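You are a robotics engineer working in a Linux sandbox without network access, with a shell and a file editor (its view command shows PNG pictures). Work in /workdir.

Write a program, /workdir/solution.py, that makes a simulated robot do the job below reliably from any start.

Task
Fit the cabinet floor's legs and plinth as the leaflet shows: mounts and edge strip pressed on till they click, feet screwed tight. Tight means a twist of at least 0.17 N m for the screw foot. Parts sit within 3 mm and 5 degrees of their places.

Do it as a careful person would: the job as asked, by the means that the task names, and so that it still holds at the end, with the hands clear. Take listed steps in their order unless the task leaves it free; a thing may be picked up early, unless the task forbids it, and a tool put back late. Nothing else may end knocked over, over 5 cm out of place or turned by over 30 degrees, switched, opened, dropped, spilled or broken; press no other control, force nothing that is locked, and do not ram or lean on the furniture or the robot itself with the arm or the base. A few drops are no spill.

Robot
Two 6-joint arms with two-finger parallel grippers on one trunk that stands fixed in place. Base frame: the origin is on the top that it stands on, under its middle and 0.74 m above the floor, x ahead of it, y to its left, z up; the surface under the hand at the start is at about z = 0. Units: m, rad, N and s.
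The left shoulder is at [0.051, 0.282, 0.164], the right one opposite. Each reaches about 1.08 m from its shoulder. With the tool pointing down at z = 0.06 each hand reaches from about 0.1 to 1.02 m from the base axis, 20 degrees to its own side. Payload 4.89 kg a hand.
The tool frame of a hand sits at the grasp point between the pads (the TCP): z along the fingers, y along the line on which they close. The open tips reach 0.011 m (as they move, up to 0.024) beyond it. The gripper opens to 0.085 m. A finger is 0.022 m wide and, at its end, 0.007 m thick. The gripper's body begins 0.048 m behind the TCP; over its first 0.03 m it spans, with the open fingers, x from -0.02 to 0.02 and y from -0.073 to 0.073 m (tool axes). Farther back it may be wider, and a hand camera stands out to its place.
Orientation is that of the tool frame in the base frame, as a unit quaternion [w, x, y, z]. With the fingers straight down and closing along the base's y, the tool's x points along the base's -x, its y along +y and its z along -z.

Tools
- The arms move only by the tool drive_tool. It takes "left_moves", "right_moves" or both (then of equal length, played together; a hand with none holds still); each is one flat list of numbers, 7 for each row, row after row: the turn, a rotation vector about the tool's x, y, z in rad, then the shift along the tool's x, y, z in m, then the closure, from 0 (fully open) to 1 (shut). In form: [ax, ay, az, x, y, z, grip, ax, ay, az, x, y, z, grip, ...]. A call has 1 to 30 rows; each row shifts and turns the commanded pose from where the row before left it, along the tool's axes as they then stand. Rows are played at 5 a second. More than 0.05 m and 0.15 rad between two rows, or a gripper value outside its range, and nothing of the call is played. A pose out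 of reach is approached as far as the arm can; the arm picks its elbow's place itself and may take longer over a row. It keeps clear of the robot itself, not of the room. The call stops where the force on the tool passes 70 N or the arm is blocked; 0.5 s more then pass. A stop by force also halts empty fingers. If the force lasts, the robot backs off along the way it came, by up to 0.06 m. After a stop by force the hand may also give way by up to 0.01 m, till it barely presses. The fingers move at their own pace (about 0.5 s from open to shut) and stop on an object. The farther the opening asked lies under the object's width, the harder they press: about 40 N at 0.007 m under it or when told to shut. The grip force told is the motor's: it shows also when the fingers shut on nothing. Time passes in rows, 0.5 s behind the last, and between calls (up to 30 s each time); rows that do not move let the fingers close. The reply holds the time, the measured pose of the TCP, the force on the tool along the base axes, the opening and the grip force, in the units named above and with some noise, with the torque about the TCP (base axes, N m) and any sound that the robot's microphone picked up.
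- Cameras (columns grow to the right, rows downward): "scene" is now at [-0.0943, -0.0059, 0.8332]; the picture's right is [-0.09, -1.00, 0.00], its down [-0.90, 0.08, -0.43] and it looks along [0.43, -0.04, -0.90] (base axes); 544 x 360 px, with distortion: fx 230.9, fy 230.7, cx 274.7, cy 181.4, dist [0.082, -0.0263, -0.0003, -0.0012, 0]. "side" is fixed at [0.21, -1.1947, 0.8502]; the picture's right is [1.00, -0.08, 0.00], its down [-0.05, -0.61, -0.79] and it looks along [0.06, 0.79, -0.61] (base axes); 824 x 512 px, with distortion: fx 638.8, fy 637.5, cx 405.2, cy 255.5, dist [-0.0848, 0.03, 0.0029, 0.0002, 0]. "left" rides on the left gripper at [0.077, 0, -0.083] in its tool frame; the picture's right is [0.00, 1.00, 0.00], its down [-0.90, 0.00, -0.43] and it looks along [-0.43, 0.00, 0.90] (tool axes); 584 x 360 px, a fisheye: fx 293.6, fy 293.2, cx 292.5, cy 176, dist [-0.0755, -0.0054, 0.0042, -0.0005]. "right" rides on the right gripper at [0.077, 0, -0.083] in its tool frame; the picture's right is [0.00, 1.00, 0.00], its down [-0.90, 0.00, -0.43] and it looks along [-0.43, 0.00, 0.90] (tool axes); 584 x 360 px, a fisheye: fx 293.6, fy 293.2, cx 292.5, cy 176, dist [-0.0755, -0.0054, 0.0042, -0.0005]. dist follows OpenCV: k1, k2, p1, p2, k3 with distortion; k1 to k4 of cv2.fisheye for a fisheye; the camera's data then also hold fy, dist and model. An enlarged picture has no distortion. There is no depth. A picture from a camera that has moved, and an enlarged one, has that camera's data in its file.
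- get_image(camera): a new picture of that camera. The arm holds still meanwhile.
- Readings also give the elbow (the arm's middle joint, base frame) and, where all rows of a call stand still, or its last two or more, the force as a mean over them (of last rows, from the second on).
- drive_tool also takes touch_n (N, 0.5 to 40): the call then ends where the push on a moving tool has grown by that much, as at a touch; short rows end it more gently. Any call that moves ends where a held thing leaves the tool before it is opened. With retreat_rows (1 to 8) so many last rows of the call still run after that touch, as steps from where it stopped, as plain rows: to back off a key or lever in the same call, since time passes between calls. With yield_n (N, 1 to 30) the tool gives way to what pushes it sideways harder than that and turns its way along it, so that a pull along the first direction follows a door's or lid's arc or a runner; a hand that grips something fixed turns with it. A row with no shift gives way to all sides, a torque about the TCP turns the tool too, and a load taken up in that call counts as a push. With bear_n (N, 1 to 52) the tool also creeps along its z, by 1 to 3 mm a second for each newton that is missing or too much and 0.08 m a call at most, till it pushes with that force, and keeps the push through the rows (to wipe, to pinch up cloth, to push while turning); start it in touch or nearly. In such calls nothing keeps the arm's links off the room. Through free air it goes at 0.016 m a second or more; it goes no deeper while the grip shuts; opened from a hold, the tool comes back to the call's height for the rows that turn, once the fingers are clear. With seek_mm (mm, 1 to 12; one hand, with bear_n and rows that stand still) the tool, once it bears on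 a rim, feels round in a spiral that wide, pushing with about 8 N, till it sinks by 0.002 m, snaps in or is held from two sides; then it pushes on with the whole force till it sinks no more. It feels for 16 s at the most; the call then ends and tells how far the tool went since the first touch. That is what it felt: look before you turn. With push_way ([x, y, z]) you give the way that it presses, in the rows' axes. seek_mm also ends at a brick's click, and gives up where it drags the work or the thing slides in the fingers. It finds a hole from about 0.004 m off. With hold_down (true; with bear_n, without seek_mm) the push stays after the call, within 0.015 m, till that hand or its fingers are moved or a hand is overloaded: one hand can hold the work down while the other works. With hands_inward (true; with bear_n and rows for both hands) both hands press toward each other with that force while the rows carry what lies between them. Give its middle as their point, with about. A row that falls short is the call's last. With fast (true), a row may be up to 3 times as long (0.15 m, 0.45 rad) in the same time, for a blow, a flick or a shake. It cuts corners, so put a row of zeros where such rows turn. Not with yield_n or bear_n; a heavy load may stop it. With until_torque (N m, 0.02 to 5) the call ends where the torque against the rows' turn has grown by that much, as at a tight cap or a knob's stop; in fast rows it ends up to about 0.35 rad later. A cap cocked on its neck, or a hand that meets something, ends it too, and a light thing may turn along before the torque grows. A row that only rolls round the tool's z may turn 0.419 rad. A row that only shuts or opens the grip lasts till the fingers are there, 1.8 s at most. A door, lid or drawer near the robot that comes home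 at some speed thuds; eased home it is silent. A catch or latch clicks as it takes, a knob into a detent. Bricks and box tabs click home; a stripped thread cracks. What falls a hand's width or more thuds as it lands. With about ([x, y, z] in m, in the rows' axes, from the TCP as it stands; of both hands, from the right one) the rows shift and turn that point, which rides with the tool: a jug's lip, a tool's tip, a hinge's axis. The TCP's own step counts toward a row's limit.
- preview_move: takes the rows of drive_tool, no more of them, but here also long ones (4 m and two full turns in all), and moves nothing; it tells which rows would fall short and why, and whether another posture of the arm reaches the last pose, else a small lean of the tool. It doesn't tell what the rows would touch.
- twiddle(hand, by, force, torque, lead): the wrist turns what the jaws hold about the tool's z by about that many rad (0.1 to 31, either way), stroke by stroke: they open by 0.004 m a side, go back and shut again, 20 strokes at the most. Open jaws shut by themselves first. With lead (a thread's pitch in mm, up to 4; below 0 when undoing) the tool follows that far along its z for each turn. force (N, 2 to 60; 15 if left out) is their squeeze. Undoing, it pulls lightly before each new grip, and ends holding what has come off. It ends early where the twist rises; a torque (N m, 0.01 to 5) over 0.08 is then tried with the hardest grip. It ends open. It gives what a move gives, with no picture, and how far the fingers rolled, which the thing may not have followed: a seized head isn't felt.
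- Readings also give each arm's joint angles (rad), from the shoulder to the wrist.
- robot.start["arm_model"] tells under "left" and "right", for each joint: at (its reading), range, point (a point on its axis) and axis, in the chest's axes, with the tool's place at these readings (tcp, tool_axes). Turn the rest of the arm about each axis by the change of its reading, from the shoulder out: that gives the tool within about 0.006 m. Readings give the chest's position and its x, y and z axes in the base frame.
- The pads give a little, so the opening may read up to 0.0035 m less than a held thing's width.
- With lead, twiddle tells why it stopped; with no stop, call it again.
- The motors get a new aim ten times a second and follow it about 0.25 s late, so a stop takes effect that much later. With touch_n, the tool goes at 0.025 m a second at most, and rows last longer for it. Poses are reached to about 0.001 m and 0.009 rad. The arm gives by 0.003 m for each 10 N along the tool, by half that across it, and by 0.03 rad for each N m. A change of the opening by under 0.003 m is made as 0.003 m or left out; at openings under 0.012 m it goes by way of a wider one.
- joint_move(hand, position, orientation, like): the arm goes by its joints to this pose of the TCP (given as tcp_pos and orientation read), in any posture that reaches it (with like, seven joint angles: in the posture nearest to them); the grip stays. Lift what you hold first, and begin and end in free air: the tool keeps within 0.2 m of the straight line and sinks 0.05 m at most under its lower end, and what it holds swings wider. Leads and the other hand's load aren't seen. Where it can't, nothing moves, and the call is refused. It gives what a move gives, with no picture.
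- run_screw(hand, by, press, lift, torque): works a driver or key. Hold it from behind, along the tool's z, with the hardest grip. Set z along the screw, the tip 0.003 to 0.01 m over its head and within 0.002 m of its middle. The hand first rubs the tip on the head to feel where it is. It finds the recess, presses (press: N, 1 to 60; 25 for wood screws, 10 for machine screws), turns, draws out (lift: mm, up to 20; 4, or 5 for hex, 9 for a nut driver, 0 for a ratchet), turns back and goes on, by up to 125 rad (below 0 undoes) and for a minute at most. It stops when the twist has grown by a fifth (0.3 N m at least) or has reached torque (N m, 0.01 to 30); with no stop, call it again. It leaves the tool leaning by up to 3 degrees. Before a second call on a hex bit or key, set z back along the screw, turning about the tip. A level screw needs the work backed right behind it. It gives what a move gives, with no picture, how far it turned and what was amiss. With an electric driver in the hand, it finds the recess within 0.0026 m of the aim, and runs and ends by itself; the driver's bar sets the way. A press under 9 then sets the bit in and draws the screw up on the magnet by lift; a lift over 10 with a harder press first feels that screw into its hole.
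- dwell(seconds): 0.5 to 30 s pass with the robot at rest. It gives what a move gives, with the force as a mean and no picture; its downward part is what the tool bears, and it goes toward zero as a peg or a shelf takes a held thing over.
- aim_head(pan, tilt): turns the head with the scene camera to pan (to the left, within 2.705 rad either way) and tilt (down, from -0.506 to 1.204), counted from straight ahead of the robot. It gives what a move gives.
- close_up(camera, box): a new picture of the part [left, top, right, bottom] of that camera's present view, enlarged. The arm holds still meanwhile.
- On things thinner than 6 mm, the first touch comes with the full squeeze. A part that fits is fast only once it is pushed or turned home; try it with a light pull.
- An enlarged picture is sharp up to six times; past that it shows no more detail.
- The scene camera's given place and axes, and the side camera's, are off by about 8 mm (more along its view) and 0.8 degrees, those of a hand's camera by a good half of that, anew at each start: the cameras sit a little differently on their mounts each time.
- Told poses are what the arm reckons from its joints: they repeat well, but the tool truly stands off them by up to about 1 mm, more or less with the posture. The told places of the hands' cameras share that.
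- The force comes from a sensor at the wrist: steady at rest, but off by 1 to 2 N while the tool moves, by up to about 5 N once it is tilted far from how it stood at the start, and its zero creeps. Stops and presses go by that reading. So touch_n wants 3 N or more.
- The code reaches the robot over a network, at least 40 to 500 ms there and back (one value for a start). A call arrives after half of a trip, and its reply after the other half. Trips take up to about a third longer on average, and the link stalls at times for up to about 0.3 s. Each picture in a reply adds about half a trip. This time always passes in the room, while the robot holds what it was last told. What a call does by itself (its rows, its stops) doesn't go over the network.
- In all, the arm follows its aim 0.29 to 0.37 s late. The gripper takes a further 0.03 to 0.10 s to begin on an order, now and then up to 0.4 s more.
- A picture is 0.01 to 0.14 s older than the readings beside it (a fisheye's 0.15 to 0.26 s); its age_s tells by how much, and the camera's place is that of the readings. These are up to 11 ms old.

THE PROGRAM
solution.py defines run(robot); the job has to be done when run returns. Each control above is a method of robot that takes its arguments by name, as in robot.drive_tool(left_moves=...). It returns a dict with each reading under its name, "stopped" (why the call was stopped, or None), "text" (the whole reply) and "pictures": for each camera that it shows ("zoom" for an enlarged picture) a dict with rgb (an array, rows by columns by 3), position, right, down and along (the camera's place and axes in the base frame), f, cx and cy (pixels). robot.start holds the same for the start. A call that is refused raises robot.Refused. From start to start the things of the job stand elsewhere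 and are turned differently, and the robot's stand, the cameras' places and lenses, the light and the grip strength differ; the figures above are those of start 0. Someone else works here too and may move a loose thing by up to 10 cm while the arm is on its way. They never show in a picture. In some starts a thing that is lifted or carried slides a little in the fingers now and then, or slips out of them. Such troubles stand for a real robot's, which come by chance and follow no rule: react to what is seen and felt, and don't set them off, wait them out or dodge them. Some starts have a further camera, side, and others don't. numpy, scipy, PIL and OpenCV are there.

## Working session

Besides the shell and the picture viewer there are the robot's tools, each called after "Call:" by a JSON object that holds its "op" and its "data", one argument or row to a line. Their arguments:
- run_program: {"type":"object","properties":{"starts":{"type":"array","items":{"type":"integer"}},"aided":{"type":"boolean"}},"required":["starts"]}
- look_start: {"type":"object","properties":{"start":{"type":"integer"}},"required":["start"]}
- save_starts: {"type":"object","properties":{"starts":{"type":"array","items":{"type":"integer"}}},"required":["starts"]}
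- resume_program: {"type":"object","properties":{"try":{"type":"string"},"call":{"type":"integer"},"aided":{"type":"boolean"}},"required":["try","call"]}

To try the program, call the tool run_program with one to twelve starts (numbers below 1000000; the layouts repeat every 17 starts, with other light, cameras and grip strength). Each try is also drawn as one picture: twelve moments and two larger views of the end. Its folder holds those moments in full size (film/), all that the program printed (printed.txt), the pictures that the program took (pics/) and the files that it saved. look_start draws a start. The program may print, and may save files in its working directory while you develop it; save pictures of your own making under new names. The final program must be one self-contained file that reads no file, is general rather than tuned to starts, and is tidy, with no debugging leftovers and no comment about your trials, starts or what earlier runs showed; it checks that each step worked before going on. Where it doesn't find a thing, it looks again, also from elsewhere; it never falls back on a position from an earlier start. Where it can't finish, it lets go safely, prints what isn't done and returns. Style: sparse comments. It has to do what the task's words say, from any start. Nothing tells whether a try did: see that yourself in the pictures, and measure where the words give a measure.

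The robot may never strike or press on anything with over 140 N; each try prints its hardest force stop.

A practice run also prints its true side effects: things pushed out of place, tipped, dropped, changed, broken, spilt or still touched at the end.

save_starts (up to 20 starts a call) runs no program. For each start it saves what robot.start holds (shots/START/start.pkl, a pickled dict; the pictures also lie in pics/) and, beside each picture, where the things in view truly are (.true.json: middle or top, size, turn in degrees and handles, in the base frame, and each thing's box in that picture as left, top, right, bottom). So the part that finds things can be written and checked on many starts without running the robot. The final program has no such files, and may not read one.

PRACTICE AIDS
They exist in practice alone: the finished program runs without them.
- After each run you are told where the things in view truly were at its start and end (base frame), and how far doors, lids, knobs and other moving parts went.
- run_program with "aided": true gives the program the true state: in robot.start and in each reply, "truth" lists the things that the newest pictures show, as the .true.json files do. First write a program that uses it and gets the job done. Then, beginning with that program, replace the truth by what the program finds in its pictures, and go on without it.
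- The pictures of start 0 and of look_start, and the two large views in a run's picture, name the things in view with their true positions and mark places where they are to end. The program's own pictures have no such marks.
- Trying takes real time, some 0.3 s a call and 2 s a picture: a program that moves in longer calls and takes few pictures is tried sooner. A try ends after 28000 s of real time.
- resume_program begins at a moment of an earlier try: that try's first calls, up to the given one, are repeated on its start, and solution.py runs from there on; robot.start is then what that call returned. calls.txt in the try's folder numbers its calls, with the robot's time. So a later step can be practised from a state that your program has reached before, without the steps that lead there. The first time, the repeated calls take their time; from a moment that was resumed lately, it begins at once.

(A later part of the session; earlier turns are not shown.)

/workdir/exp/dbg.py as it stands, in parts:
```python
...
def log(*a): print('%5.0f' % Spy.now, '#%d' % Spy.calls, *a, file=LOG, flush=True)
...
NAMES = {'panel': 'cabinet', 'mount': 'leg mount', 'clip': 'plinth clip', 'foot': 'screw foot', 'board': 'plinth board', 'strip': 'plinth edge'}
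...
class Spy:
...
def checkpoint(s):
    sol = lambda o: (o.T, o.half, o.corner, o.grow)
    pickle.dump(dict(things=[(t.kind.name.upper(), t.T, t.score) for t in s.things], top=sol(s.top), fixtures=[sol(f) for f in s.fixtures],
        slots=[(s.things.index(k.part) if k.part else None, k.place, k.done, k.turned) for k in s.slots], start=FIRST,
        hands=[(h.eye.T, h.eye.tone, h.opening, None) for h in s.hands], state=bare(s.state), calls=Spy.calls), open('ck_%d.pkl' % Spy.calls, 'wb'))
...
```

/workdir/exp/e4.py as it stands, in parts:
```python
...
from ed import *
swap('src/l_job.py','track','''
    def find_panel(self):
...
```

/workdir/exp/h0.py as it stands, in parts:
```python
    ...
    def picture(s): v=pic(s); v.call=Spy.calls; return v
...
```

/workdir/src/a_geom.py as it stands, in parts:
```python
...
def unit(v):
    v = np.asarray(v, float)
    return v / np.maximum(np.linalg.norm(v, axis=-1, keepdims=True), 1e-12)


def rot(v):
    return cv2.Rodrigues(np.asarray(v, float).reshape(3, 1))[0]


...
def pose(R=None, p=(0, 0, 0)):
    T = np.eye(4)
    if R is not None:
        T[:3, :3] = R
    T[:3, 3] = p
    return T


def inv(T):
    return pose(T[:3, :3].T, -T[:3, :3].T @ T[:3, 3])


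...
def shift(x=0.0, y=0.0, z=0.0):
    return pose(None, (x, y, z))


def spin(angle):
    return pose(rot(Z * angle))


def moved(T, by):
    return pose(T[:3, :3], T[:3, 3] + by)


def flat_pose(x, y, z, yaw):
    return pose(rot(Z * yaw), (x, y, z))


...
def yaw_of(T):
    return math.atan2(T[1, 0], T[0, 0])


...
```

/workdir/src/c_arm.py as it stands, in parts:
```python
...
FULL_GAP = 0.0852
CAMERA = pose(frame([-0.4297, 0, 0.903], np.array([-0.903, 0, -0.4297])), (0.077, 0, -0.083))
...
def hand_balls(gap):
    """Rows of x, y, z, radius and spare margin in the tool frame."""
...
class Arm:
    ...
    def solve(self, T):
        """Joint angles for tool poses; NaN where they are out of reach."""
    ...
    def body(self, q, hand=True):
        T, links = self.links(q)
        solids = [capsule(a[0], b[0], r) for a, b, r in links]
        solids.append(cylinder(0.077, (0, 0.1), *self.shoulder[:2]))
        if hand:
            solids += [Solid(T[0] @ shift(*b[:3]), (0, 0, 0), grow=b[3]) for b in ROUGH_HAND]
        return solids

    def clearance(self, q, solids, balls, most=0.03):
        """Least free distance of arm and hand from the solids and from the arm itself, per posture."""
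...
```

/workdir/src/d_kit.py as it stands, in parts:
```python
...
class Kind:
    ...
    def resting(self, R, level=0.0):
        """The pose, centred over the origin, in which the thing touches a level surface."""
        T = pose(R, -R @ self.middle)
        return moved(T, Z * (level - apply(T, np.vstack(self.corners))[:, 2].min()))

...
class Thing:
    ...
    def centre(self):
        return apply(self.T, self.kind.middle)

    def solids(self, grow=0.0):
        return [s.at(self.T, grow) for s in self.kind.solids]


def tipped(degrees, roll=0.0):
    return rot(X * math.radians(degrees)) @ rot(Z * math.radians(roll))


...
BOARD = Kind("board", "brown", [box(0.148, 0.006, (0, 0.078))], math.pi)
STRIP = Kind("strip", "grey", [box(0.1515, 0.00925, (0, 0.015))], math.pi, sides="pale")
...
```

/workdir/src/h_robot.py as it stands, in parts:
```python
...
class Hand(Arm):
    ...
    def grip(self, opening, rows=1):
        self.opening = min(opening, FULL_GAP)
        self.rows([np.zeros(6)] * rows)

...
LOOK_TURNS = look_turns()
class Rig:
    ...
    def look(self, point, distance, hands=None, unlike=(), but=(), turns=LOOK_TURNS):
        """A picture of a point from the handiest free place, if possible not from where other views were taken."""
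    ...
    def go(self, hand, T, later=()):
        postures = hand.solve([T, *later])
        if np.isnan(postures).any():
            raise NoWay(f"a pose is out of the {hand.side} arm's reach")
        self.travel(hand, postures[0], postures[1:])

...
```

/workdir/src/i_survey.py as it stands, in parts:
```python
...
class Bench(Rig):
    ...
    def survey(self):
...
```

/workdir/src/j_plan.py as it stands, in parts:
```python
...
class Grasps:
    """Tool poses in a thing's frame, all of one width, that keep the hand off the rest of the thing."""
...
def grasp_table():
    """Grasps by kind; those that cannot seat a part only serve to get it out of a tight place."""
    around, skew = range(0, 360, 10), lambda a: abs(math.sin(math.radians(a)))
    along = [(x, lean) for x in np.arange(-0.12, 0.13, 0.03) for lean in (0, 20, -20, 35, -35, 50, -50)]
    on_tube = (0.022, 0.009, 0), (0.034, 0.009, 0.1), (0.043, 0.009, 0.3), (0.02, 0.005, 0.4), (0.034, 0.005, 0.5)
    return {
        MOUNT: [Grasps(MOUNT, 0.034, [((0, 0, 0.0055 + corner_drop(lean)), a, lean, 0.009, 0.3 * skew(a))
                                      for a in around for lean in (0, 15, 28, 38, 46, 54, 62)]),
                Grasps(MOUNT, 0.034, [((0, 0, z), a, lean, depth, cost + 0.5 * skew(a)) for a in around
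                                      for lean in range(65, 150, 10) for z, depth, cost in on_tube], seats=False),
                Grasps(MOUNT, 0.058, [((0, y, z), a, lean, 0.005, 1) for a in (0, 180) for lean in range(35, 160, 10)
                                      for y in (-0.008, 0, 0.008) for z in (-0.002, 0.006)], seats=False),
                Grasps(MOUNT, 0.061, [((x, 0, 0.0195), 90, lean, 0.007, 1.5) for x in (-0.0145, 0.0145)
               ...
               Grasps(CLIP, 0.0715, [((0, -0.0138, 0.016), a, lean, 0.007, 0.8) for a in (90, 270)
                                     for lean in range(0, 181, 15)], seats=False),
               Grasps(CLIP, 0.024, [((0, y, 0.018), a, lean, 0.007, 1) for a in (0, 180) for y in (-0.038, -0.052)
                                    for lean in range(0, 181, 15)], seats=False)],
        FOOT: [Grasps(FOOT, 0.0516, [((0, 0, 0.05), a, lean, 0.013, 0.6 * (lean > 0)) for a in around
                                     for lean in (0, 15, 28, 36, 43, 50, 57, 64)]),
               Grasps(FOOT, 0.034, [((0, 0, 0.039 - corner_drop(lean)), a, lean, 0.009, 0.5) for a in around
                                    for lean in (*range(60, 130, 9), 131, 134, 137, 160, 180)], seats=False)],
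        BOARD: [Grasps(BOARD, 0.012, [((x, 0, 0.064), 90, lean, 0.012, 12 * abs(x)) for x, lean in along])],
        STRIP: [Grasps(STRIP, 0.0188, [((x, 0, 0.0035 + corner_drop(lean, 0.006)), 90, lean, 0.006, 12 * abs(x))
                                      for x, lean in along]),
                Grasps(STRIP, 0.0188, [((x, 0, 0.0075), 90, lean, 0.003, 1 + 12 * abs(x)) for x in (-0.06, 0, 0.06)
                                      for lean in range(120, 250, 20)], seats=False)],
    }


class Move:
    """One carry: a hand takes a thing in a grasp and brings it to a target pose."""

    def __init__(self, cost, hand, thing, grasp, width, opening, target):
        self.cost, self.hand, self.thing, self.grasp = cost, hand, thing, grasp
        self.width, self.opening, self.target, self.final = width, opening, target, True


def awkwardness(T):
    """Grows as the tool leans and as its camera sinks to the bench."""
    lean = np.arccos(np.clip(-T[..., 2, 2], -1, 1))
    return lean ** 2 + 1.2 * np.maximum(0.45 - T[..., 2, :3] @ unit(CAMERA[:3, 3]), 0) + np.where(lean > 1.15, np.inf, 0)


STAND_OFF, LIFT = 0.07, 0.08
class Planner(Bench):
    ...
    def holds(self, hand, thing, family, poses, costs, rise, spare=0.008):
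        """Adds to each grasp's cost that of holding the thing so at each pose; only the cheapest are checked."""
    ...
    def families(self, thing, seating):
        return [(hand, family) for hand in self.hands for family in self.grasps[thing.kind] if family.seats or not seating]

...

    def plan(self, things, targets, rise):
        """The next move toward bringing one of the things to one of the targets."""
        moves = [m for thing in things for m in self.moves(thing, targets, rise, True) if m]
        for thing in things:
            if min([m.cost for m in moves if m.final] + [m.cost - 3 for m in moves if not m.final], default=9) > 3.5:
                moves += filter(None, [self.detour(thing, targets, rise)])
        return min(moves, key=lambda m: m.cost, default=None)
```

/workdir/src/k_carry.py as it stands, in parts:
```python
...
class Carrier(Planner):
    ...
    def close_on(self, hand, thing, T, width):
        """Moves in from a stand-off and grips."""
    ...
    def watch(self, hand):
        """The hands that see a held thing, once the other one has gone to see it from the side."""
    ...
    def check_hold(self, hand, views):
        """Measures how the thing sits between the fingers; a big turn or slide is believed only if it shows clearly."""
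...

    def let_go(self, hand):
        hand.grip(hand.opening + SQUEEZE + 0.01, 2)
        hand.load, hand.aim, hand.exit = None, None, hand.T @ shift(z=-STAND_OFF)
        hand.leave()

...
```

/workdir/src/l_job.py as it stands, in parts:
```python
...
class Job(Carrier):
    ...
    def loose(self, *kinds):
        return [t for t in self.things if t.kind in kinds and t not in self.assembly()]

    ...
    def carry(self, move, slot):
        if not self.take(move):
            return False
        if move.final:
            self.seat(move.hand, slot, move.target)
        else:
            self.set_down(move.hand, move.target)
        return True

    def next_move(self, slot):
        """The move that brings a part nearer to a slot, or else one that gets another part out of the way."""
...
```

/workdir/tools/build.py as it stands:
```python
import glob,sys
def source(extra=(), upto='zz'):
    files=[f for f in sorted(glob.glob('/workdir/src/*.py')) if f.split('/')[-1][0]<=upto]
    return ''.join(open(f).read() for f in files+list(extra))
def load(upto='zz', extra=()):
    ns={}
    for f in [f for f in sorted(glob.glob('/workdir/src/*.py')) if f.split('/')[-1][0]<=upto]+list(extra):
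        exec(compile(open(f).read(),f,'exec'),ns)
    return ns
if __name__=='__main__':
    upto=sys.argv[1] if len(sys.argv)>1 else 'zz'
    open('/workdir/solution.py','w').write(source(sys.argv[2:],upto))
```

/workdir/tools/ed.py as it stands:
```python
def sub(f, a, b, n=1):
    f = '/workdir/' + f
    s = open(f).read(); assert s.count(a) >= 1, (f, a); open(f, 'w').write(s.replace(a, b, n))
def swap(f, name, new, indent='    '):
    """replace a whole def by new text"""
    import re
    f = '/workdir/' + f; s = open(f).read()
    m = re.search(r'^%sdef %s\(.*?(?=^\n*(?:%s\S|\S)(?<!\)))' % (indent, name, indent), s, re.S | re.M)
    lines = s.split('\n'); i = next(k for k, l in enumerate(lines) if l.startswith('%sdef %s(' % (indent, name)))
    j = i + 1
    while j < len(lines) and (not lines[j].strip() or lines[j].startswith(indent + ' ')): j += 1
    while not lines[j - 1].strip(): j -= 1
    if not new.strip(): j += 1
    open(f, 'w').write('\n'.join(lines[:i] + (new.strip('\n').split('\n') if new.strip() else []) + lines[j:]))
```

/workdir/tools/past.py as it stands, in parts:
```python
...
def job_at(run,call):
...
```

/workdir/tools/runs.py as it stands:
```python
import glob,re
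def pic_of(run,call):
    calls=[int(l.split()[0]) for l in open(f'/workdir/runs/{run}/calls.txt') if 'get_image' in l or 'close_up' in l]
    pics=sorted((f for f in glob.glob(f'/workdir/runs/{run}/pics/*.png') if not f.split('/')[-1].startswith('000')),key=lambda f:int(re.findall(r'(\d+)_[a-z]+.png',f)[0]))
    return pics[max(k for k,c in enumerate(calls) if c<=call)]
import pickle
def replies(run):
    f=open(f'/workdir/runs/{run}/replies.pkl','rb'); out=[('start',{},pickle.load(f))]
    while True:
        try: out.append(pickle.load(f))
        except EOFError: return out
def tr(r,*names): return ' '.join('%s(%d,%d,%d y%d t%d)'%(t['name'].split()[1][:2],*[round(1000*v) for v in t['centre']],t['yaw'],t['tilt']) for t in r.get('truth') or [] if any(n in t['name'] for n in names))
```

View /workdir/v/a.png

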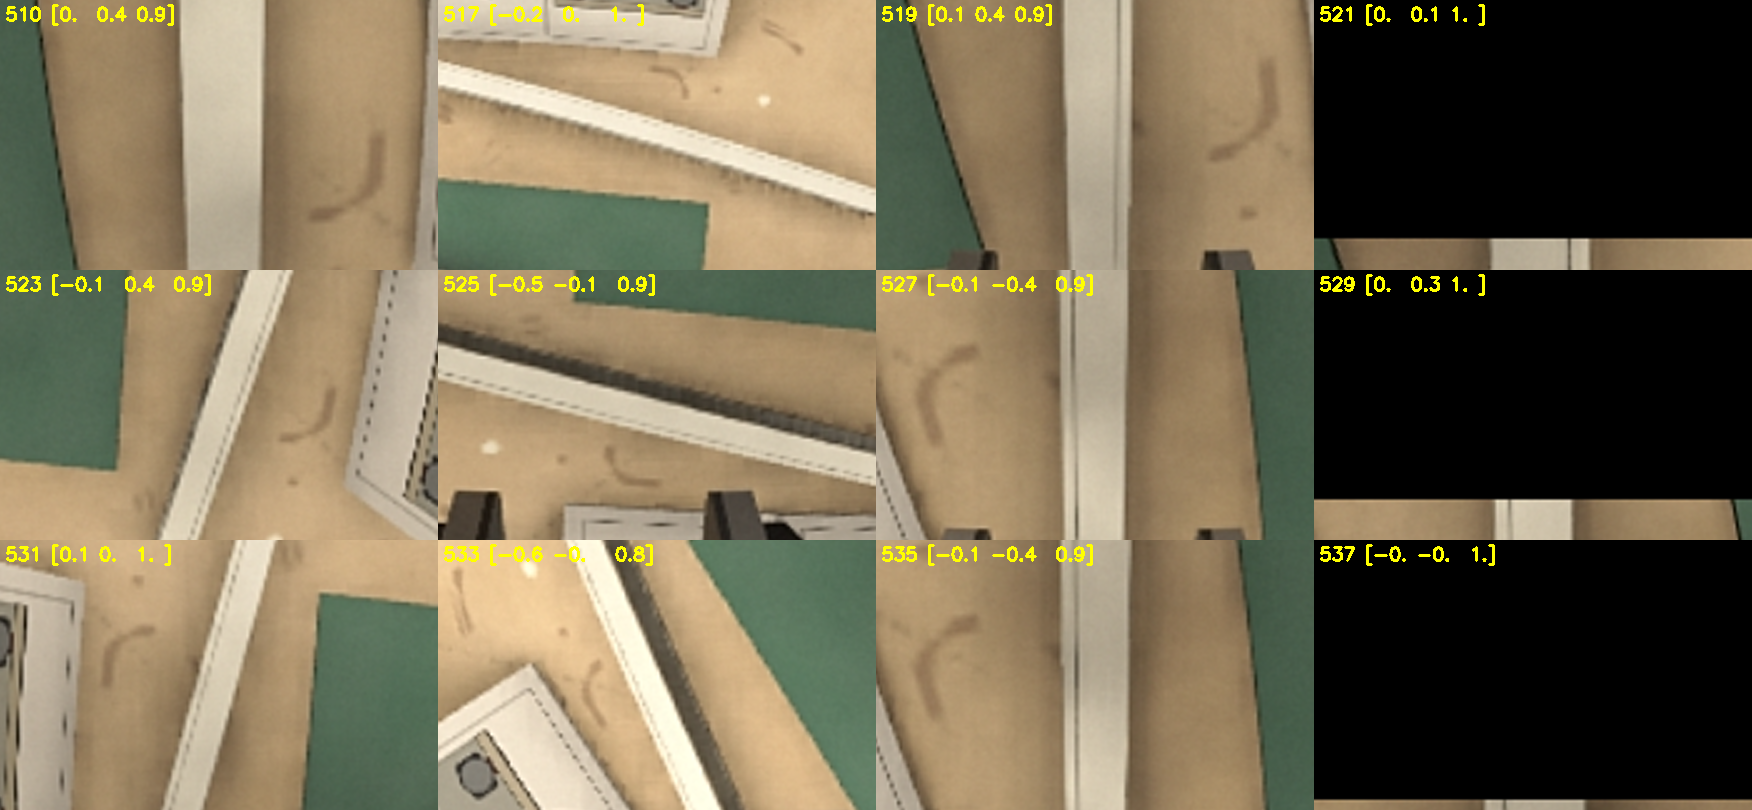

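```bash
cd /workdir && cat src/c_arm.py
```

```text
# ---------------------------------------------------------------- the arms

UPPER_ARM, FOREARM, SIDE_STEP, WRIST_LINK, TOOL_LENGTH = 0.425, 0.392, 0.134, 0.1, 0.242
FULL_GAP = 0.0852
CAMERA = pose(frame([-0.4297, 0, 0.903], np.array([-0.903, 0, -0.4297])), (0.077, 0, -0.083))


def tip_reach(gap):
    return 0.011 + math.sqrt(0.0575 ** 2 - (gap / 2 - 0.0057) ** 2) - 0.044


def hand_balls(gap):
    """Rows of x, y, z, radius and spare margin in the tool frame."""
    h, tip, swing = gap / 2, tip_reach(gap), 0.8 * (1 - gap / FULL_GAP)
    knuckle, heel = np.array([h + 0.0075, tip - 0.0445]), np.array([h + 0.0255, tip - 0.051])
    crank = np.array([0.0306, -0.0835]) + 0.0321 * heading(swing - 0.19)[:2]
    finger = [(x, h + 0.004, tip - z, 0.004, 0) for x in (-0.007, 0, 0.007) for z in np.arange(0.004, 0.036, 0.0075)]
    finger += [(x, h + y, tip - 0.001, 0.001, 0) for x in (-0.01, 0.01) for y in (0.001, 0.006)]
    finger += [(x, h + 0.008, tip - z, 0.005, 0) for x in (-0.004, 0.004) for z in (0.014, 0.024, 0.033)]
    finger += [(x, *knuckle, 0.008, 0.001) for x in (-0.0115, 0, 0.0115)]
    finger += [(x, *(knuckle + heel) / 2, 0.007, 0.001) for x in (-0.007, 0.007)]
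    finger += [(x, *heel + t * (crank - heel), 0.008, 0.002) for x in (-0.007, 0.007) for t in (0, 0.33, 0.67, 1)]
    finger += [(x, *knuckle + t * ((0.0132, -0.0775) - knuckle), 0.007, 0.001) for x in (-0.0125, 0.0125)
               for t in (0.25, 0.5)]
    finger += [(0, 0.022, -0.073, 0.022, 0.002), (-0.038, 0.01, -0.087, 0.018, 0.005),
               (-0.038, 0.01, -0.103, 0.018, 0.005)]
    body = [(0, 0, -0.07, 0.022, 0.002), (0, 0, -0.105, 0.04, 0.005), (0, 0, -0.14, 0.043, 0.005),
            (0.083, 0, -0.095, 0.022, 0.005), (0.052, 0, -0.108, 0.012, 0.005)]
    return np.vstack([finger, np.multiply(finger, (1, -1, 1, 1, 1)), body])


ROUGH_HAND = np.array([(0, 0, -0.14, 0.043), (0, 0, -0.1, 0.045), (0.083, 0, -0.095, 0.024), (-0.038, 0, -0.095, 0.026)]
                      + [(0, s * y, z, r) for s in (-1, 1)
                         for y, z, r in ((0.05, -0.08, 0.025), (0.045, -0.045, 0.03), (0.028, 0.0, 0.03))])


class Arm:
    """Kinematics in the elbow-up, wrist-out posture; q holds the six moving joints."""

    def __init__(self, side, start):
        model = start["arm_model"][side]
        self.sign = 1 if side == "left" else -1
        self.shoulder = np.add(start["chest position"], model["point"][0])
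        self.low, self.high = np.delete(np.array(model["range"]), 2, 0).T + [[0.09], [-0.09]]
        self.low[2], self.low[4], self.high[4] = 0.3, 0.35, math.pi - 0.35

    def links(self, q):
        """The tool poses and, from the base outward, the links as (one end, other end, radius)."""
        q = np.atleast_2d(q)
        out = np.column_stack([np.cos(q[:, 0]), -self.sign * np.sin(q[:, 0]), np.zeros(len(q))])
        inner = -self.sign * np.cross(Z, out)
        tipped = lambda a: np.sin(a)[:, None] * out + np.cos(a)[:, None] * Z
        pitch = q[:, 1] + q[:, 2] - q[:, 3]
        shoulder = self.shoulder + 0 * out
        elbow = shoulder + UPPER_ARM * tipped(q[:, 1])
        wrist = elbow + FOREARM * tipped(q[:, 1] + q[:, 2])
        link = tipped(pitch + math.pi / 2)
        hub = wrist + SIDE_STEP * inner + WRIST_LINK * link
        z = np.cos(q[:, 4:5]) * inner - np.sin(q[:, 4:5]) * tipped(pitch)
        x = self.sign * np.sin(q[:, 5:6]) * np.cross(z, link) - np.cos(q[:, 5:6]) * link
        T = np.tile(np.eye(4), (len(q), 1, 1))
        T[:, :3] = np.stack([x, np.cross(z, x), z, hub + TOOL_LENGTH * z], -1)
        upper, fore = 0.138 * inner, 0.007 * inner
        return T, [(shoulder + upper, shoulder + upper + 0.14 * (elbow - shoulder), 0.087),
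                   (shoulder - 0.13 * Z, shoulder + 0.012 * Z, 0.072),
                   (shoulder + upper, elbow + upper, 0.052),
                   (elbow + fore, elbow + upper, 0.085),
                   (elbow + fore, wrist + fore, 0.045),
                   (wrist + fore, wrist + fore + 0.1 * (elbow - wrist), 0.068),
                   (wrist + 0.05 * inner, wrist + SIDE_STEP * inner, 0.045),
                   (hub - 0.11 * link, hub + 0.005 * link, 0.043),
                   (hub - 0.026 * z, hub + 0.08 * z, 0.043)]

    def tool(self, q):
        return self.links(q)[0][0]

    def solve(self, T):
        """Joint angles for tool poses; NaN where they are out of reach."""
        T = np.reshape(T, (-1, 4, 4))
        x, z = T[:, :3, 0], T[:, :3, 2]
        hub = T[:, :3, 3] - TOOL_LENGTH * z - self.shoulder
        dot = lambda a, b: (a * b).sum(1)
        with np.errstate(invalid="ignore"):
            away = np.hypot(hub[:, 0], hub[:, 1])
            turn = wrap(np.arctan2(hub[:, 1], hub[:, 0]) + self.sign * np.arcsin(SIDE_STEP / away))
            out = np.column_stack([np.cos(turn), np.sin(turn), np.zeros(len(T))])
            swing = np.arccos(np.clip(dot(z, -self.sign * np.cross(Z, out)), -1, 1))
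            pitch = np.arctan2(-dot(z, out), -z[:, 2])
            r, h = dot(hub, out) - WRIST_LINK * np.cos(pitch), hub[:, 2] + WRIST_LINK * np.sin(pitch)
            bend = np.arccos((r * r + h * h - UPPER_ARM ** 2 - FOREARM ** 2) / (2 * UPPER_ARM * FOREARM))
            lift = np.arctan2(r, h) - np.arctan2(FOREARM * np.sin(bend), UPPER_ARM + FOREARM * np.cos(bend))
            link = np.cos(pitch)[:, None] * out - np.sin(pitch)[:, None] * Z
            roll = np.arctan2(self.sign * dot(x, np.cross(z, link)), -dot(x, link))
            q = np.column_stack([-self.sign * turn, lift, bend, lift + bend - pitch, swing, roll])
            q[~((q >= self.low) & (q <= self.high)).all(1) | (away < 0.16)] = np.nan
        return q

    def body(self, q, hand=True):
        T, links = self.links(q)
        solids = [capsule(a[0], b[0], r) for a, b, r in links]
        solids.append(cylinder(0.077, (0, 0.1), *self.shoulder[:2]))
        if hand:
            solids += [Solid(T[0] @ shift(*b[:3]), (0, 0, 0), grow=b[3]) for b in ROUGH_HAND]
        return solids

    def clearance(self, q, solids, balls, most=0.03):
        """Least free distance of arm and hand from the solids and from the arm itself, per posture."""
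        q = np.reshape(q, (-1, 6))
        out = np.full(len(q), -1.0)
        ok = np.flatnonzero(~np.isnan(q).any(1))
        if not len(ok):
            return out
        T, links = self.links(q[ok])
        place = lambda b: b[:, :3] @ T[:, :3, :3].transpose(0, 2, 1) + T[:, None, :3, 3]
        beads = [a[:, None] + (b - a)[:, None] * np.linspace(first, 1, n)[:, None]
                 for (a, b, _), first, n in zip(links, (0, 0, 0.3, 0, 0, 0, 0, 0, 0), (3, 0, 6, 3, 9, 2, 3, 4, 4))]
        sizes = [np.full(b.shape[1], link[2]) for b, link in zip(beads, links)]
        free = np.minimum(gaps(solids, place(balls), balls[:, 3] + balls[:, 4], most).min(1),
                          gaps(solids, np.hstack(beads[1:]), np.hstack(sizes[1:]) + 0.008, most).min(1))
        hub = T[:, :2, 3] - TOOL_LENGTH * T[:, :2, 2] - self.shoulder[:2]
        musts = [gaps(solids, beads[0], sizes[0], 0.01).min(1) - 0.003,
                 hub[:, 0] * np.cos(q[ok, 0]) - self.sign * hub[:, 1] * np.sin(q[ok, 0]) - 0.07]
        rough = balls[(balls[:, 3] > 0.0075) | (balls[:, 3] < 0.002)]
        pts, radii = np.hstack([place(rough)] + beads[5:]), np.hstack([rough[:, 3]] + sizes[5:])
        for k, (a, b, r) in enumerate(links[:6]):
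            n = len(radii) if k < 3 else len(rough)
            rel, along = pts[:, :n] - a[:, None], (b - a)[:, None]
            rel -= np.clip(rel @ along.transpose(0, 2, 1) / (along * along).sum(-1, keepdims=True), 0, 1) * along
            musts.append((np.sqrt(np.einsum("ijk,ijk->ij", rel, rel)) - radii[:n]).min(1) - r - 0.006)
        out[ok] = np.minimum(free, np.where(np.min(musts, 0) > 0, most, np.min(musts, 0)))
        return out

    def route(self, a, b, solids, balls, margin=0.02):
        """A list of postures from a to b whose straight joins are free, or None."""
        weight = np.array([1, 1, 0.8, 0.4, 0.4, 0.2])
        length = lambda p, q: np.linalg.norm((q - p) * weight, axis=-1)
        ends = np.minimum(self.clearance([a, b], solids, balls) - 0.003, margin)

        def free_part(p, q):
            way = p + (q - p) * np.linspace(0, 1, 2 + int(length(p, q) / 0.025))[1:, None]
            need = np.minimum(margin, np.minimum(ends[0] + 0.04 * length(a, way), ends[1] + 0.04 * length(b, way)))
            hit = np.flatnonzero(self.clearance(way, solids, balls) < need)
            return way[:hit[0] if len(hit) else None], not len(hit)

        if free_part(a, b)[1]:
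            return [a, b]
        rng = np.random.default_rng(0)
        trees = [[(a, None)], [(b, None)]]

        def grow(tree, aim):
            node = min(tree, key=lambda n: length(n[0], aim))
            way, whole = free_part(node[0], aim)
            if whole or len(way) > 3:
                tree.append((way[-1 if whole else -2], node))
            return whole

        def branch(node):
            return [node[0]] + branch(node[1]) if node else []

        for n in range(240):
            near = (a, b)[n % 2] + (b - a) * (0.5 - n % 2) * rng.uniform(0, 2) * (n > 5)
            aim = self.solve(moved(self.tool(near), Z * rng.uniform(0.05, 0.3)))[0]
            if n > 20 or np.isnan(aim[0]):
                aim = np.where(np.isnan(aim), near, aim) + rng.normal(size=6) * min(0.6, n / 100) / np.sqrt(weight)
            grow(trees[n % 2], np.clip(aim, self.low, self.high))
            if grow(trees[1 - n % 2], trees[n % 2][-1][0]):
                break
        else:
            return None
        path = branch(trees[0][-1])[::-1] + branch(trees[1][-1])[1:]
        for _ in range(25):
            i, j = sorted(rng.integers(0, len(path) - 1, 2))
            p, q = (path[k] + (path[k + 1] - path[k]) * t for k, t in ((i, rng.random() ** 2), (j, rng.random() ** 0.5)))
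            if i < j and free_part(p, q)[1]:
                path = path[:i + 1] + [p, q] + path[j + 1:]
        return path

    def trace(self, path, step=0.047, turn=0.14):
        """Tool poses, one a row, along a list of postures."""
        fine = np.vstack([p + (q - p) * np.linspace(0, 1, 2 + int(np.abs(q - p).max() / 0.01))[1:, None]
                          for p, q in zip([path[0]] + path, path)])
        T = self.links(fine)[0]
        moves = np.linalg.norm(np.diff(T[:, :3, 3], axis=0), axis=1) / step
        turns = np.arccos(np.clip(((T[1:, :3, :3] * T[:-1, :3, :3]).sum((1, 2)) - 1) / 2, -1, 1)) / turn
        used = np.r_[0, np.cumsum(np.max([moves, turns, np.abs(np.diff(fine, axis=0)).max(1) / 0.22], 0) + 1e-9)]
        marks = np.linspace(0, used[-1], 2 + int(used[-1]))[1:]
        return list(self.links(np.column_stack([np.interp(marks, used, c) for c in fine.T]))[0])
```

```bash
cd /workdir && cat tools/mock.py | head -60; cat exp/smoke.py; ls runs/041_start44/ck* runs/041_start52/ck* | tr '\n' ' '; grep -E "fill|next_move.*(board|strip)" runs/041_start44/log.txt | tail -6 | cut -c1-150
```

```text
"""Kinematic stand-in for the robot, with the things at their true places."""
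import sys; sys.path[:0]=['/workdir/tools']
from dev import *
class Mock:
    def __init__(s,n):
        s.start=pickle.load(open(f'/workdir/shots/{n}/start.pkl','rb')); s.r=dict(s.start); s.A={k:Arm(k,s.start) for k in('left','right')}
        s.T={k:s.A[k].tool(np.delete(s.start[k+'_joint angles'],2)) for k in s.A}; s.r['stopped']=None
    def drive_tool(s,**kw):
        for k in s.A:
            rows=np.reshape(kw.get(k+'_moves',[]),(-1,7)); assert len(rows)<=30
            if not len(rows): continue
            for r in rows:
                assert (np.linalg.norm(r[:3])<=0.15 or (np.abs(r[[0,1,3,4,5]]).max()==0 and abs(r[2])<0.419)) and np.linalg.norm(r[3:6])<=0.05,r
                s.T[k]=s.T[k]@pose(rot(r[:3]),r[3:6]); s.r['time']+=0.2
            a=s.A[k]; lo,hi=a.low.copy(),a.high.copy(); a.low=lo-0.08; a.high=hi+0.08; q=a.solve(s.T[k])[0]; a.low,a.high=lo,hi; assert not np.isnan(q[0]); s.r['time']+=0.8
            s.r[k+'_joint angles']=np.insert(q,2,0); s.r[k+'_tcp_pos']=s.T[k][:3,3]; s.r[k+'_orientation']=np.roll(Rotation.from_matrix(s.T[k][:3,:3]).as_quat(),1); s.r[k+'_finger_gap']=FULL_GAP*(1-rows[-1,6])
        return dict(s.r)
    def get_image(s,camera):
        p=dict(s.start['pictures'][camera]); C=s.T[camera]@CAMERA; p.update(position=C[:3,3],right=C[:3,0],down=C[:3,1],along=C[:3,2]); s.r['time']+=0.4
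        return dict(stopped=None,pictures={camera:p})
def true_world(n):
    tr=truth(n); TH=true_things(tr); b=[t for t in TH if t.kind is BOARD][0]; y0=b.T[1,3]-0.21
    if n==6: x0=0.25
    else: x0=0.3
    TH+=[Thing(BLOCK,flat_pose(x0+0.0005,y0+s*0.3325,0,0)) for s in(1,-1)]
    for t in tr:
        for K in (LEAFLET,CARTON):
            if K.name in t['name'] and not any(u.kind is K for u in TH): TH.append(Thing(K,flat_pose(*t['centre'][:2],0,math.radians(t['yaw']))))
    return TH
import sys; sys.path[:0]=['tools']
import os
from mock import *
ns=Job.__init__.__globals__
n=int(sys.argv[1]); R=Mock(n); J=Job(R); world=true_world(n)
def fake_find(kind,views,bench,known,count):
    out=[t for t in world if t.kind is kind and t not in known]
    for t in out: t.score=0.9
    return out
ns['find']=fake_find; ns['find_bench']=lambda v:box((-0.07,0.77),(-0.7,0.7),1)
ns['fit']=lambda things,views,*a,**k:np.full((len(views),2),100.)
ns['refine']=lambda t,*a:Thing(t.kind,t.T,0.9); Job.unsnapped=lambda s:0
def tp(s,v): return 0.9
Job.track_plinth=tp; Hand.push=lambda s:np.zeros(3)
J.face_front=lambda:None
ns['Hand'].dropped=lambda s:False; Job.click_in=lambda s,h,slot:s.lower(h,slot,0) or True; ns['Hand'].twist=lambda s:0.3
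ns['Hand'].gap=property(lambda s:s.opening+(0.008 if getattr(s,'sq',0) else 0))
og=ns['Hand'].grip
def g(s,o,rows=1): s.sq=o<s.opening; s.sq and setattr(s,'sq',1); og(s,o,rows)
ns['Hand'].grip=g
Job.sink=lambda s,h,slot,height,**k:s.lower(h,slot,0.0005)
ost=Job.stroke
Job.stroke=lambda s,h,slot,a: ost(s,h,slot,a) or slot.turned>19
of=Job.fill
def fill(s,slot):
    t=time.time(); r=of(s,slot); print(slot.kind.name[0],r,'%.0f/%.0fs'%(R.r['time'],time.time()-t),end=' | ',flush=True); return r
Job.fill=fill
J.work(); J.finish(); print('end',R.r['time'])
runs/041_start44/ck_118.pkl runs/041_start44/ck_156.pkl runs/041_start44/ck_196.pkl runs/041_start44/ck_225.pkl runs/041_start44/ck_245.pkl runs/041_start44/ck_296.pkl runs/041_start44/ck_346.pkl runs/041_start44/ck_397.pkl runs/041_start44/ck_464.pkl runs/041_start44/ck_488.pkl runs/041_start44/ck_535.pkl runs/041_start44/ck_76.pkl runs/041_start52/ck_139.pkl runs/041_start52/ck_179.pkl runs/041_start52/ck_199.pkl runs/041_start52/ck_232.pkl runs/041_start52/ck_284.pkl runs/041_start52/ck_349.pkl runs/041_start52/ck_400.pkl runs/041_start52/ck_484.pkl runs/041_start52/ck_508.pkl runs/041_start52/ck_66.pkl runs/041_start52/ck_96.pkl   788 #397 fill ======== foot True loose 0 [3.2s]
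  895 #449 fill ======== foot True loose 1 [3.2s]
  922 #464 next_move left board (340.3,59.7,46.6) cost 1.1 w12 lean 0,0 FINAL to (437.3,-145.2,29.2) 
  952 #484 fill ======== board True loose 0 
  957 #488 next_move left strip (357.3,-375.2,7.6) cost 2.1 w18 lean 0,7 FINAL to (444.1,-144.7,94.1) 
 1021 #531 fill ======== strip True loose 0 [2.6s]
```

```bash
cd /workdir && cp -r src /tmp/src_041 && cat > exp/e5.py <<'EOF'
import sys; sys.path[:0]=['/workdir/tools']
from ed import *
f='src/j_plan.py'
sub(f,'''        BOARD: [Grasps(BOARD, 0.012, [((x, 0, 0.064), 90, lean, 0.012, 12 * abs(x)) for x, lean in along])],
''','''        BOARD: [Grasps(BOARD, 0.012, [((x, 0, 0.064), 90, lean, 0.012, 12 * abs(x)) for x, lean in along]),
                Grasps(BOARD, 0.078, [((x, 0.039, 0), 90, lean, 0.003, cost) for x, cost in aside for lean in (0, 180)],
                       tipped(90), False)],
''')
sub(f,'''                Grasps(STRIP, 0.0188, [((x, 0, 0.0075), 90, lean, 0.003, 1 + 12 * abs(x)) for x in (-0.06, 0, 0.06)
                                      for lean in range(120, 250, 20)], seats=False)],
''','''                Grasps(STRIP, 0.0188, [((x, 0, 0.0075), 90, 180, 0.004, cost) for x, cost in aside], seats=False),
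                Grasps(STRIP, 0.015, [((x, 0, 0.0075), 90, lean, 0.0055, cost) for x, cost in aside for lean in (0, 180)],
                       tipped(90), False)],
''')
sub(f,'(x, 0.039, 0), 90','(x, 0, 0.039), 90')
sub(f,'''    on_tube =''','''    aside = [(x, 12 * abs(x)) for x in (-0.12, -0.09, -0.062, 0.062, 0.09, 0.12)]
    on_tube =''')
sub(f,'''    """One carry: a hand takes a thing in a grasp and brings it to a target pose."""''','''    """One carry: a hand takes a thing in a grasp and brings it to a target pose, where a sequel may take over."""''')
sub(f,'''        self.width, self.opening, self.target, self.final = width, opening, target, True
''','''        self.width, self.opening, self.target = width, min(opening, FULL_GAP), target
        self.final, self.sequel = True, None
''')
sub(f,'''    return lean ** 2 + 1.2 * np.maximum(0.45 - T[..., 2, :3] @ unit(CAMERA[:3, 3]), 0) + np.where(lean > 1.15, np.inf, 0)
''','''    barred = np.where(lean > np.where(T[..., 2, 3] > 0.19, 1.6, 1.15), np.inf, 0)
    return lean ** 2 + 1.2 * np.maximum(0.45 - T[..., 2, :3] @ unit(CAMERA[:3, 3]), 0) + barred
''')
sub(f,'''    def plan(self, things, targets, rise):
        """The next move toward bringing one of the things to one of the targets."""
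''','''    def relay(self, thing, targets, rise):
        """A move that lifts a long thing which has fallen over, for the other hand to take it by its top."""
        kind, seating, options = thing.kind, self.grasps[thing.kind][0], []
        places = [(x, y, z) for x in (0.3, 0.42) for y in (-0.25, 0, 0.25) for z in (0.22, 0.32)]
        poses = [moved(spin(k * math.pi / 2) @ kind.resting(tipped(roll)), place)
                 for place in places for k in range(4) for roll in (-88, -45, 45, 88)]
        exposure = np.array([2 * T[2, 3] - np.linalg.norm((T - self.panel.T)[:2, 3]) for T in poses])
        for hand, family in self.families(thing, False):
            picks = self.holds(hand, thing, family, [thing.T], family.cost, LIFT, 0.012)[0]
            if not family.seats and np.isfinite(picks).any():
                ends = self.holds(hand.other, thing, seating, targets, seating.cost, rise)
                gives = self.holds(hand, thing, family, poses, picks, 0) + exposure[:, None]
                costs = gives[:, :, None] + self.holds(hand.other, thing, seating, poses, ends.min(0), 0)[:, None]
                costs[:, np.abs(family.T[:, None, 0, 3] - seating.T[:, 0, 3]) < 0.055] = np.inf
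                options += [(costs[n, g, k], hand, family, poses[n], family.T[g], seating.T[k], ends[:, k].argmin())
                            for n, g, k in np.argwhere(np.isfinite(costs))]
        for cost, hand, family, T, give, take, end in sorted(options, key=lambda o: o[0])[:300]:
            own, other = (h.solve([T @ grasp @ shift(z=-back) for back in (0, STAND_OFF / 2, STAND_OFF)])
                          for h, grasp in ((hand, give), (hand.other, take)))
            room = hand.other.clearance(other, hand.body(own[0]) + hand.body(own[2]), hand_balls(0.04))
            if room.min() > 0.005 and room[2] > 0.025:
                move = Move(cost, hand, thing, give, family.width, family.width + 0.012, T)
                move.sequel = Move(0, hand.other, thing, take, seating.width, seating.width + 0.02, targets[end])
                return move
        return None

    def plan(self, things, targets, rise):
        """The next move toward bringing one of the things to one of the targets."""
        if things[0].kind in (BOARD, STRIP) and things[0].T[2, 2] < 0.7:
            return self.relay(things[0], targets, rise)
''')
f='src/k_carry.py'
sub(f,'''    def let_go(self, hand):''','''    def hand_over(self, move):
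        giver, taker, thing = move.hand, move.sequel.hand, move.thing
        self.go(giver, move.target @ move.grasp)
        giver.exit = giver.T
        for _ in range(2):
            self.check_hold(giver, [hand.picture() for hand in self.watch(giver)])
        taker.opening = move.sequel.opening
        self.go(taker, thing.T @ move.sequel.grasp @ shift(z=-STAND_OFF))
        self.check_hold(giver, [giver.picture(), taker.picture()])
        self.close_on(taker, thing, thing.T @ move.sequel.grasp, move.sequel.width)
        taker.load, taker.origin, taker.exit = thing, thing.kind.rests[0], None
        self.let_go(giver)

    def let_go(self, hand):''')
f='src/l_job.py'
sub(f,'''        if move.final:
            self.seat''','''        if move.sequel:
            self.hand_over(move)
            move = move.sequel
        if move.final:
            self.seat''')
EOF
python exp/e5.py; cat > exp/r2.py <<'EOF'
import sys; sys.path[:0]=['/workdir/tools']
from past import *
import time
np.set_printoptions(precision=3,suppress=True,linewidth=170)
def ck_before(run,kind):
    l=[l for l in open(f'runs/{run}/log.txt') if 'next_move' in l and kind in l and 'FINAL' in l][0]; return int(l.split()[1][1:])
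for run in sys.argv[1:]:
  for kind,rolls in (BOARD,[90]),(STRIP,[90,-90,180]):
    s=job_at(run,ck_before(run,kind.name)); t=s.loose(kind)[0]; slot=s.board if kind is BOARD else s.strip
    for roll in rolls:
        if kind is STRIP: t.T=moved(spin(yaw_of(t.T))@kind.resting(tipped(roll)),t.centre()*(1,1,0))
        else: t.T=moved(kind.resting(tipped(roll),0.024),t.centre()*(1,1,0)+(0,0.075,0))
        t0=time.time(); m=s.next_move(slot)
        print(run,kind.name,roll,'%.1fs'%(time.time()-t0),m and (m.hand.side,round(m.cost,1),m.width,m.target[:3,3],m.target[:3,2],m.grasp[:3,3],m.sequel and m.sequel.grasp[:3,3]),flush=True)
EOF
OMP_NUM_THREADS=1 python exp/r2.py 041_start44 041_start52 041_start46 041_start49
```

```text
041_start44 board 90 0.5s ('left', np.float64(3.5), 0.078, array([0.42 , 0.278, 0.224]), array([ 0.   , -0.707,  0.707]), array([0.062, 0.011, 0.039]), array([0.   , 0.   , 0.076]))
041_start44 strip 90 0.2s False
041_start44 strip -90 0.2s False
041_start44 strip 180 0.1s False
041_start52 board 90 0.4s ('right', np.float64(4.5), 0.078, array([0.42 , 0.222, 0.224]), array([0.   , 0.707, 0.707]), array([-0.12 ,  0.011,  0.039]), array([0.   , 0.   , 0.076]))
041_start52 strip 90 0.1s False
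041_start52 strip -90 0.1s False
041_start52 strip 180 0.0s False
041_start46 board 90 0.3s ('left', np.float64(4.1), 0.078, array([ 0.42 , -0.222,  0.224]), array([ 0.   , -0.707,  0.707]), array([0.062, 0.011, 0.039]), array([0.   , 0.   , 0.076]))
041_start46 strip 90 0.2s False
041_start46 strip -90 0.2s False
041_start46 strip 180 0.1s False
041_start49 board 90 0.3s ('left', np.float64(3.8), 0.078, array([ 0.42 , -0.222,  0.224]), array([ 0.   , -0.707,  0.707]), array([0.062, 0.011, 0.039]), array([0.   , 0.   , 0.076]))
041_start49 strip 90 0.2s False
041_start49 strip -90 0.2s False
041_start49 strip 180 0.1s False
```

```bash
cd /workdir && cat > exp/r3.py <<'EOF'
import sys; sys.path[:0]=['/workdir/tools']
from past import *
s=job_at('041_start44',488); t=s.loose(STRIP)[0]; slot=s.strip
t.T=moved(spin(yaw_of(t.T))@STRIP.resting(tipped(90)),t.centre()*(1,1,0))
print([len(f.T) for f in s.grasps[STRIP]], s.grasps[STRIP][2].T[0], t.T)
for hand,f in s.families(t,False): print(s.holds(hand,t,f,[t.T],f.cost,LIFT,0.012).min())
targets=[s.panel.T@p for p in slot.places]; print(targets[0], s.board.place)
for hand in s.hands: print(s.holds(hand,t,s.grasps[STRIP][0],targets,s.grasps[STRIP][0].cost,0.07).min())
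EOF
OMP_NUM_THREADS=1 python exp/r3.py
```

```text
[114, 12, 24] [[-1.      0.      0.     -0.12  ]
 [ 0.      0.      1.     -0.019 ]
 [ 0.      1.     -0.      0.0075]
 [ 0.      0.      0.      1.    ]] [[-0.9952 -0.      0.0977  0.3566]
 [ 0.0977 -0.      0.9952 -0.3827]
 [ 0.      1.      0.      0.0092]
 [ 0.      0.      0.      1.    ]]
inf
inf
1.4995179046387281
inf
inf
1.5622979832571675
[[-0.1834 -0.983  -0.001   0.4375]
 [ 0.983  -0.1834  0.0043 -0.1461]
 [-0.0044 -0.0002  1.      0.0951]
 [ 0.      0.      0.      1.    ]] [[ 1.      0.0015 -0.0015  0.0003]
 [-0.0017  0.9932 -0.1168 -0.0892]
 [ 0.0013  0.1168  0.9932  0.0078]
 [ 0.      0.      0.      1.    ]]
inf
inf
```

```bash
cd /workdir && sed -i 's/^    for roll in rolls:/    s.strip.places=[s.board.place@shift(z=STRIP_SEAT)@spin(a) for a in (0,math.pi)]\n    for roll in rolls:/' exp/r2.py && OMP_NUM_THREADS=1 python exp/r2.py 041_start44 041_start52 041_start46 041_start49 | grep strip | sed 's/array//g;s/np.float64//'
cat > exp/x1.py <<'EOF'


def sides_of(s, t, tag):
    for side in 1, -1, 0:
        across = unit(np.cross(Z, t.T[:3, 0])); back = -LOOK_TURNS @ CAMERA[:3, 2]
        turns = LOOK_TURNS[back @ across * side > 0.5] if side else LOOK_TURNS[back[:, 2] > 0.95]
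        s.look(t.centre(), 0.22 if t.kind is STRIP else 0.32, but=[t], turns=turns)
        log('XVIEW', tag, side, [(u['centre'], u['yaw'], u['tilt']) for u in Spy.truth if u['name'].startswith(NAMES[t.kind.name])])
def by_truth(s, t, hint):
    u = [u for u in Spy.truth if u['name'].startswith(NAMES[t.kind.name])][-1]
    Ts = [flat_pose(*u['centre'], math.radians(u['yaw']) + k * math.pi) @ pose(tipped(u['tilt'])) @ shift(*-t.kind.middle) for k in (0, 1)]
    t.T = max(Ts, key=lambda T: T[:3, 2] @ hint)
def tip_over(s, t, family, angle, place, height):
    picks = [(s.holds(h, t, family, [t.T], family.cost, LIFT, 0.012)[0], h) for h in s.hands]
    cost, hand = min(picks, key=lambda p: p[0].min()); g = family.T[cost.argmin()]
    hand.opening = family.width + 0.012; T = t.T @ g
    s.go(hand, T @ shift(z=-STAND_OFF), [T]); s.close_on(hand, t, T, family.width); hand.load = t
    hand.move(moved(hand.T, Z * 0.1)); hand.exit = None
    R = rot(t.T[:3, 0] * angle) @ t.T[:3, :3]
    goal = moved(t.kind.resting(R, height), place)
    s.go(hand, moved(goal, Z * 0.08) @ inv(hand.hold)); hand.move(goal @ inv(hand.hold))
    log('XCLEAR', hand.clearance(hand.q, s.solids(hand), hand_balls(0.05)))
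    hand.grip(family.width + 0.025, 3); hand.load = None; hand.move(moved(hand.T @ shift(z=-0.04), Z * 0.06))
    t.T = moved(goal, -Z * height)
    return R[:, 2]
def work(s):
    s.survey()
    t = s.loose(STRIP)[0]; sides_of(s, t, 'upright')
    hint = tip_over(s, t, s.grasps[STRIP][0], 1.05, (0.45, -0.42, 0), 0.028); sides_of(s, t, 'side'); by_truth(s, t, hint)
    log('XT', t.T[:3, 2])
    hint = tip_over(s, t, s.grasps[STRIP][2], 1.05, (0.45, -0.42, 0), 0.028); sides_of(s, t, 'over'); by_truth(s, t, hint)
    b = s.loose(BOARD)[0]
    hint = tip_over(s, b, s.grasps[BOARD][0], 0.3, (0.45, 0.42, 0), 0.004); b.T = moved(b.T, hint * (0.04, 0.04, 0)); sides_of(s, b, 'flat'); by_truth(s, b, hint)
    checkpoint(s)
Job.work = work
EOF
cat tools/build.py; echo /workdir/runs/041_start44/ck_464.pkl > exp/resume.txt; python - <<'EOF'
import pickle
ck=pickle.load(open('/workdir/runs/041_start44/ck_464.pkl','rb'))
print([(k,(T[:3,3]*1000).round()) for k,T,s in ck['things'] if k in('BLOCK','STRIP','BOARD','CARTON','LEAFLET','PANEL')], ck['top'][:2])
EOF
```

```text
041_start44 strip 90 0.5s ('left', (4.0), 0.015, ([0.42 , 0.255, 0.227]), ([ 0.   , -0.707,  0.707]), ([-0.062,  0.019,  0.007]), ([0.   , 0.   , 0.028]))
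041_start44 strip -90 0.5s ('left', (4.0), 0.015, ([0.42 , 0.255, 0.227]), ([-0.   , -0.707,  0.707]), ([-0.062, -0.019,  0.008]), ([0.   , 0.   , 0.028]))
041_start44 strip 180 0.4s False
041_start52 strip 90 0.2s ('left', (7.2), 0.015, ([0.415, 0.25 , 0.227]), ([ 0.707, -0.   ,  0.707]), ([-0.062,  0.019,  0.007]), ([-0.131,  0.   ,  0.03 ]))
041_start52 strip -90 0.2s ('left', (7.2), 0.015, ([0.425, 0.25 , 0.227]), ([-0.707,  0.   ,  0.707]), ([ 0.062, -0.019,  0.008]), ([-0.131,  0.   ,  0.03 ]))
041_start52 strip 180 0.1s False
041_start46 strip 90 0.5s ('right', (4.1), 0.015, ([ 0.42 , -0.255,  0.227]), ([0.   , 0.707, 0.707]), ([-0.062,  0.019,  0.007]), ([0.   , 0.   , 0.028]))
041_start46 strip -90 0.5s ('right', (4.1), 0.015, ([ 0.42 , -0.255,  0.227]), ([0.   , 0.707, 0.707]), ([ 0.062, -0.019,  0.008]), ([0.   , 0.   , 0.028]))
041_start46 strip 180 0.3s False
041_start49 strip 90 0.5s ('left', (4.0), 0.015, ([ 0.42 , -0.245,  0.227]), ([ 0.   , -0.707,  0.707]), ([-0.062,  0.019,  0.007]), ([0.   , 0.   , 0.028]))
041_start49 strip -90 0.5s ('right', (4.0), 0.015, ([ 0.3  , -0.255,  0.227]), ([0.   , 0.707, 0.707]), ([ 0.062, -0.019,  0.008]), ([0.   , 0.   , 0.028]))
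041_start49 strip 180 0.4s False
import glob,sys
def source(extra=(), upto='zz'):
    files=[f for f in sorted(glob.glob('/workdir/src/*.py')) if f.split('/')[-1][0]<=upto]
    return ''.join(open(f).read() for f in files+list(extra))
def load(upto='zz', extra=()):
    ns={}
    for f in [f for f in sorted(glob.glob('/workdir/src/*.py')) if f.split('/')[-1][0]<=upto]+list(extra):
        exec(compile(open(f).read(),f,'exec'),ns)
    return ns
if __name__=='__main__':
    upto=sys.argv[1] if len(sys.argv)>1 else 'zz'
    open('/workdir/solution.py','w').write(source(sys.argv[2:],upto))
[('PANEL', array([ 349., -162.,   21.])), ('BOARD', array([340.,  60.,   8.])), ('LEAFLET', array([ 660., -192.,    0.])), ('BLOCK', array([301., 182.,  -0.])), ('BLOCK', array([ 300., -484.,    0.])), ('STRIP', array([ 357., -375.,    0.])), ('CARTON', array([ 713., -704.,    0.]))] (array([[ 1.   ,  0.   ,  0.   ,  0.345],
       [ 0.   ,  1.   ,  0.   , -0.15 ],
       [ 0.   ,  0.   ,  1.   ,  0.   ],
       [ 0.   ,  0.   ,  0.   ,  1.   ]]), array([0.43 , 0.645, 1.   ]))
```

```bash
cd /workdir && sed -i 's/> 0.19, 1.6, 1.15)/> 0.19, 1.65, 1.15)/; s/for roll in (-88, -45, 45, 88)/for roll in (-90, -45, 45, 90)/' src/j_plan.py && OMP_NUM_THREADS=1 python exp/r2.py 041_start44 041_start46 | grep 180 | sed 's/array//g;s/np.float64//'; sed -i 's/(0.45, -0.42, 0), 0.028/(0.48, -0.63, 0), 0.017/g; s/(0.45, 0.42, 0)/(0.5, 0.36, 0)/' exp/x1.py; python tools/build.py zz exp/dbg.py exp/x1.py
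```

```text
041_start44 strip 180 0.5s ('left', (9.1), 0.0188, ([0.42 , 0.258, 0.329]), ([ 0., -1.,  0.]), ([-0.062, -0.   , -0.013]), ([0.   , 0.   , 0.028]))
041_start46 strip 180 0.5s ('right', (9.2), 0.0188, ([ 0.42 , -0.258,  0.329]), ([0., 1., 0.]), ([-0.062, -0.   , -0.013]), ([0.   , 0.   , 0.028]))
```

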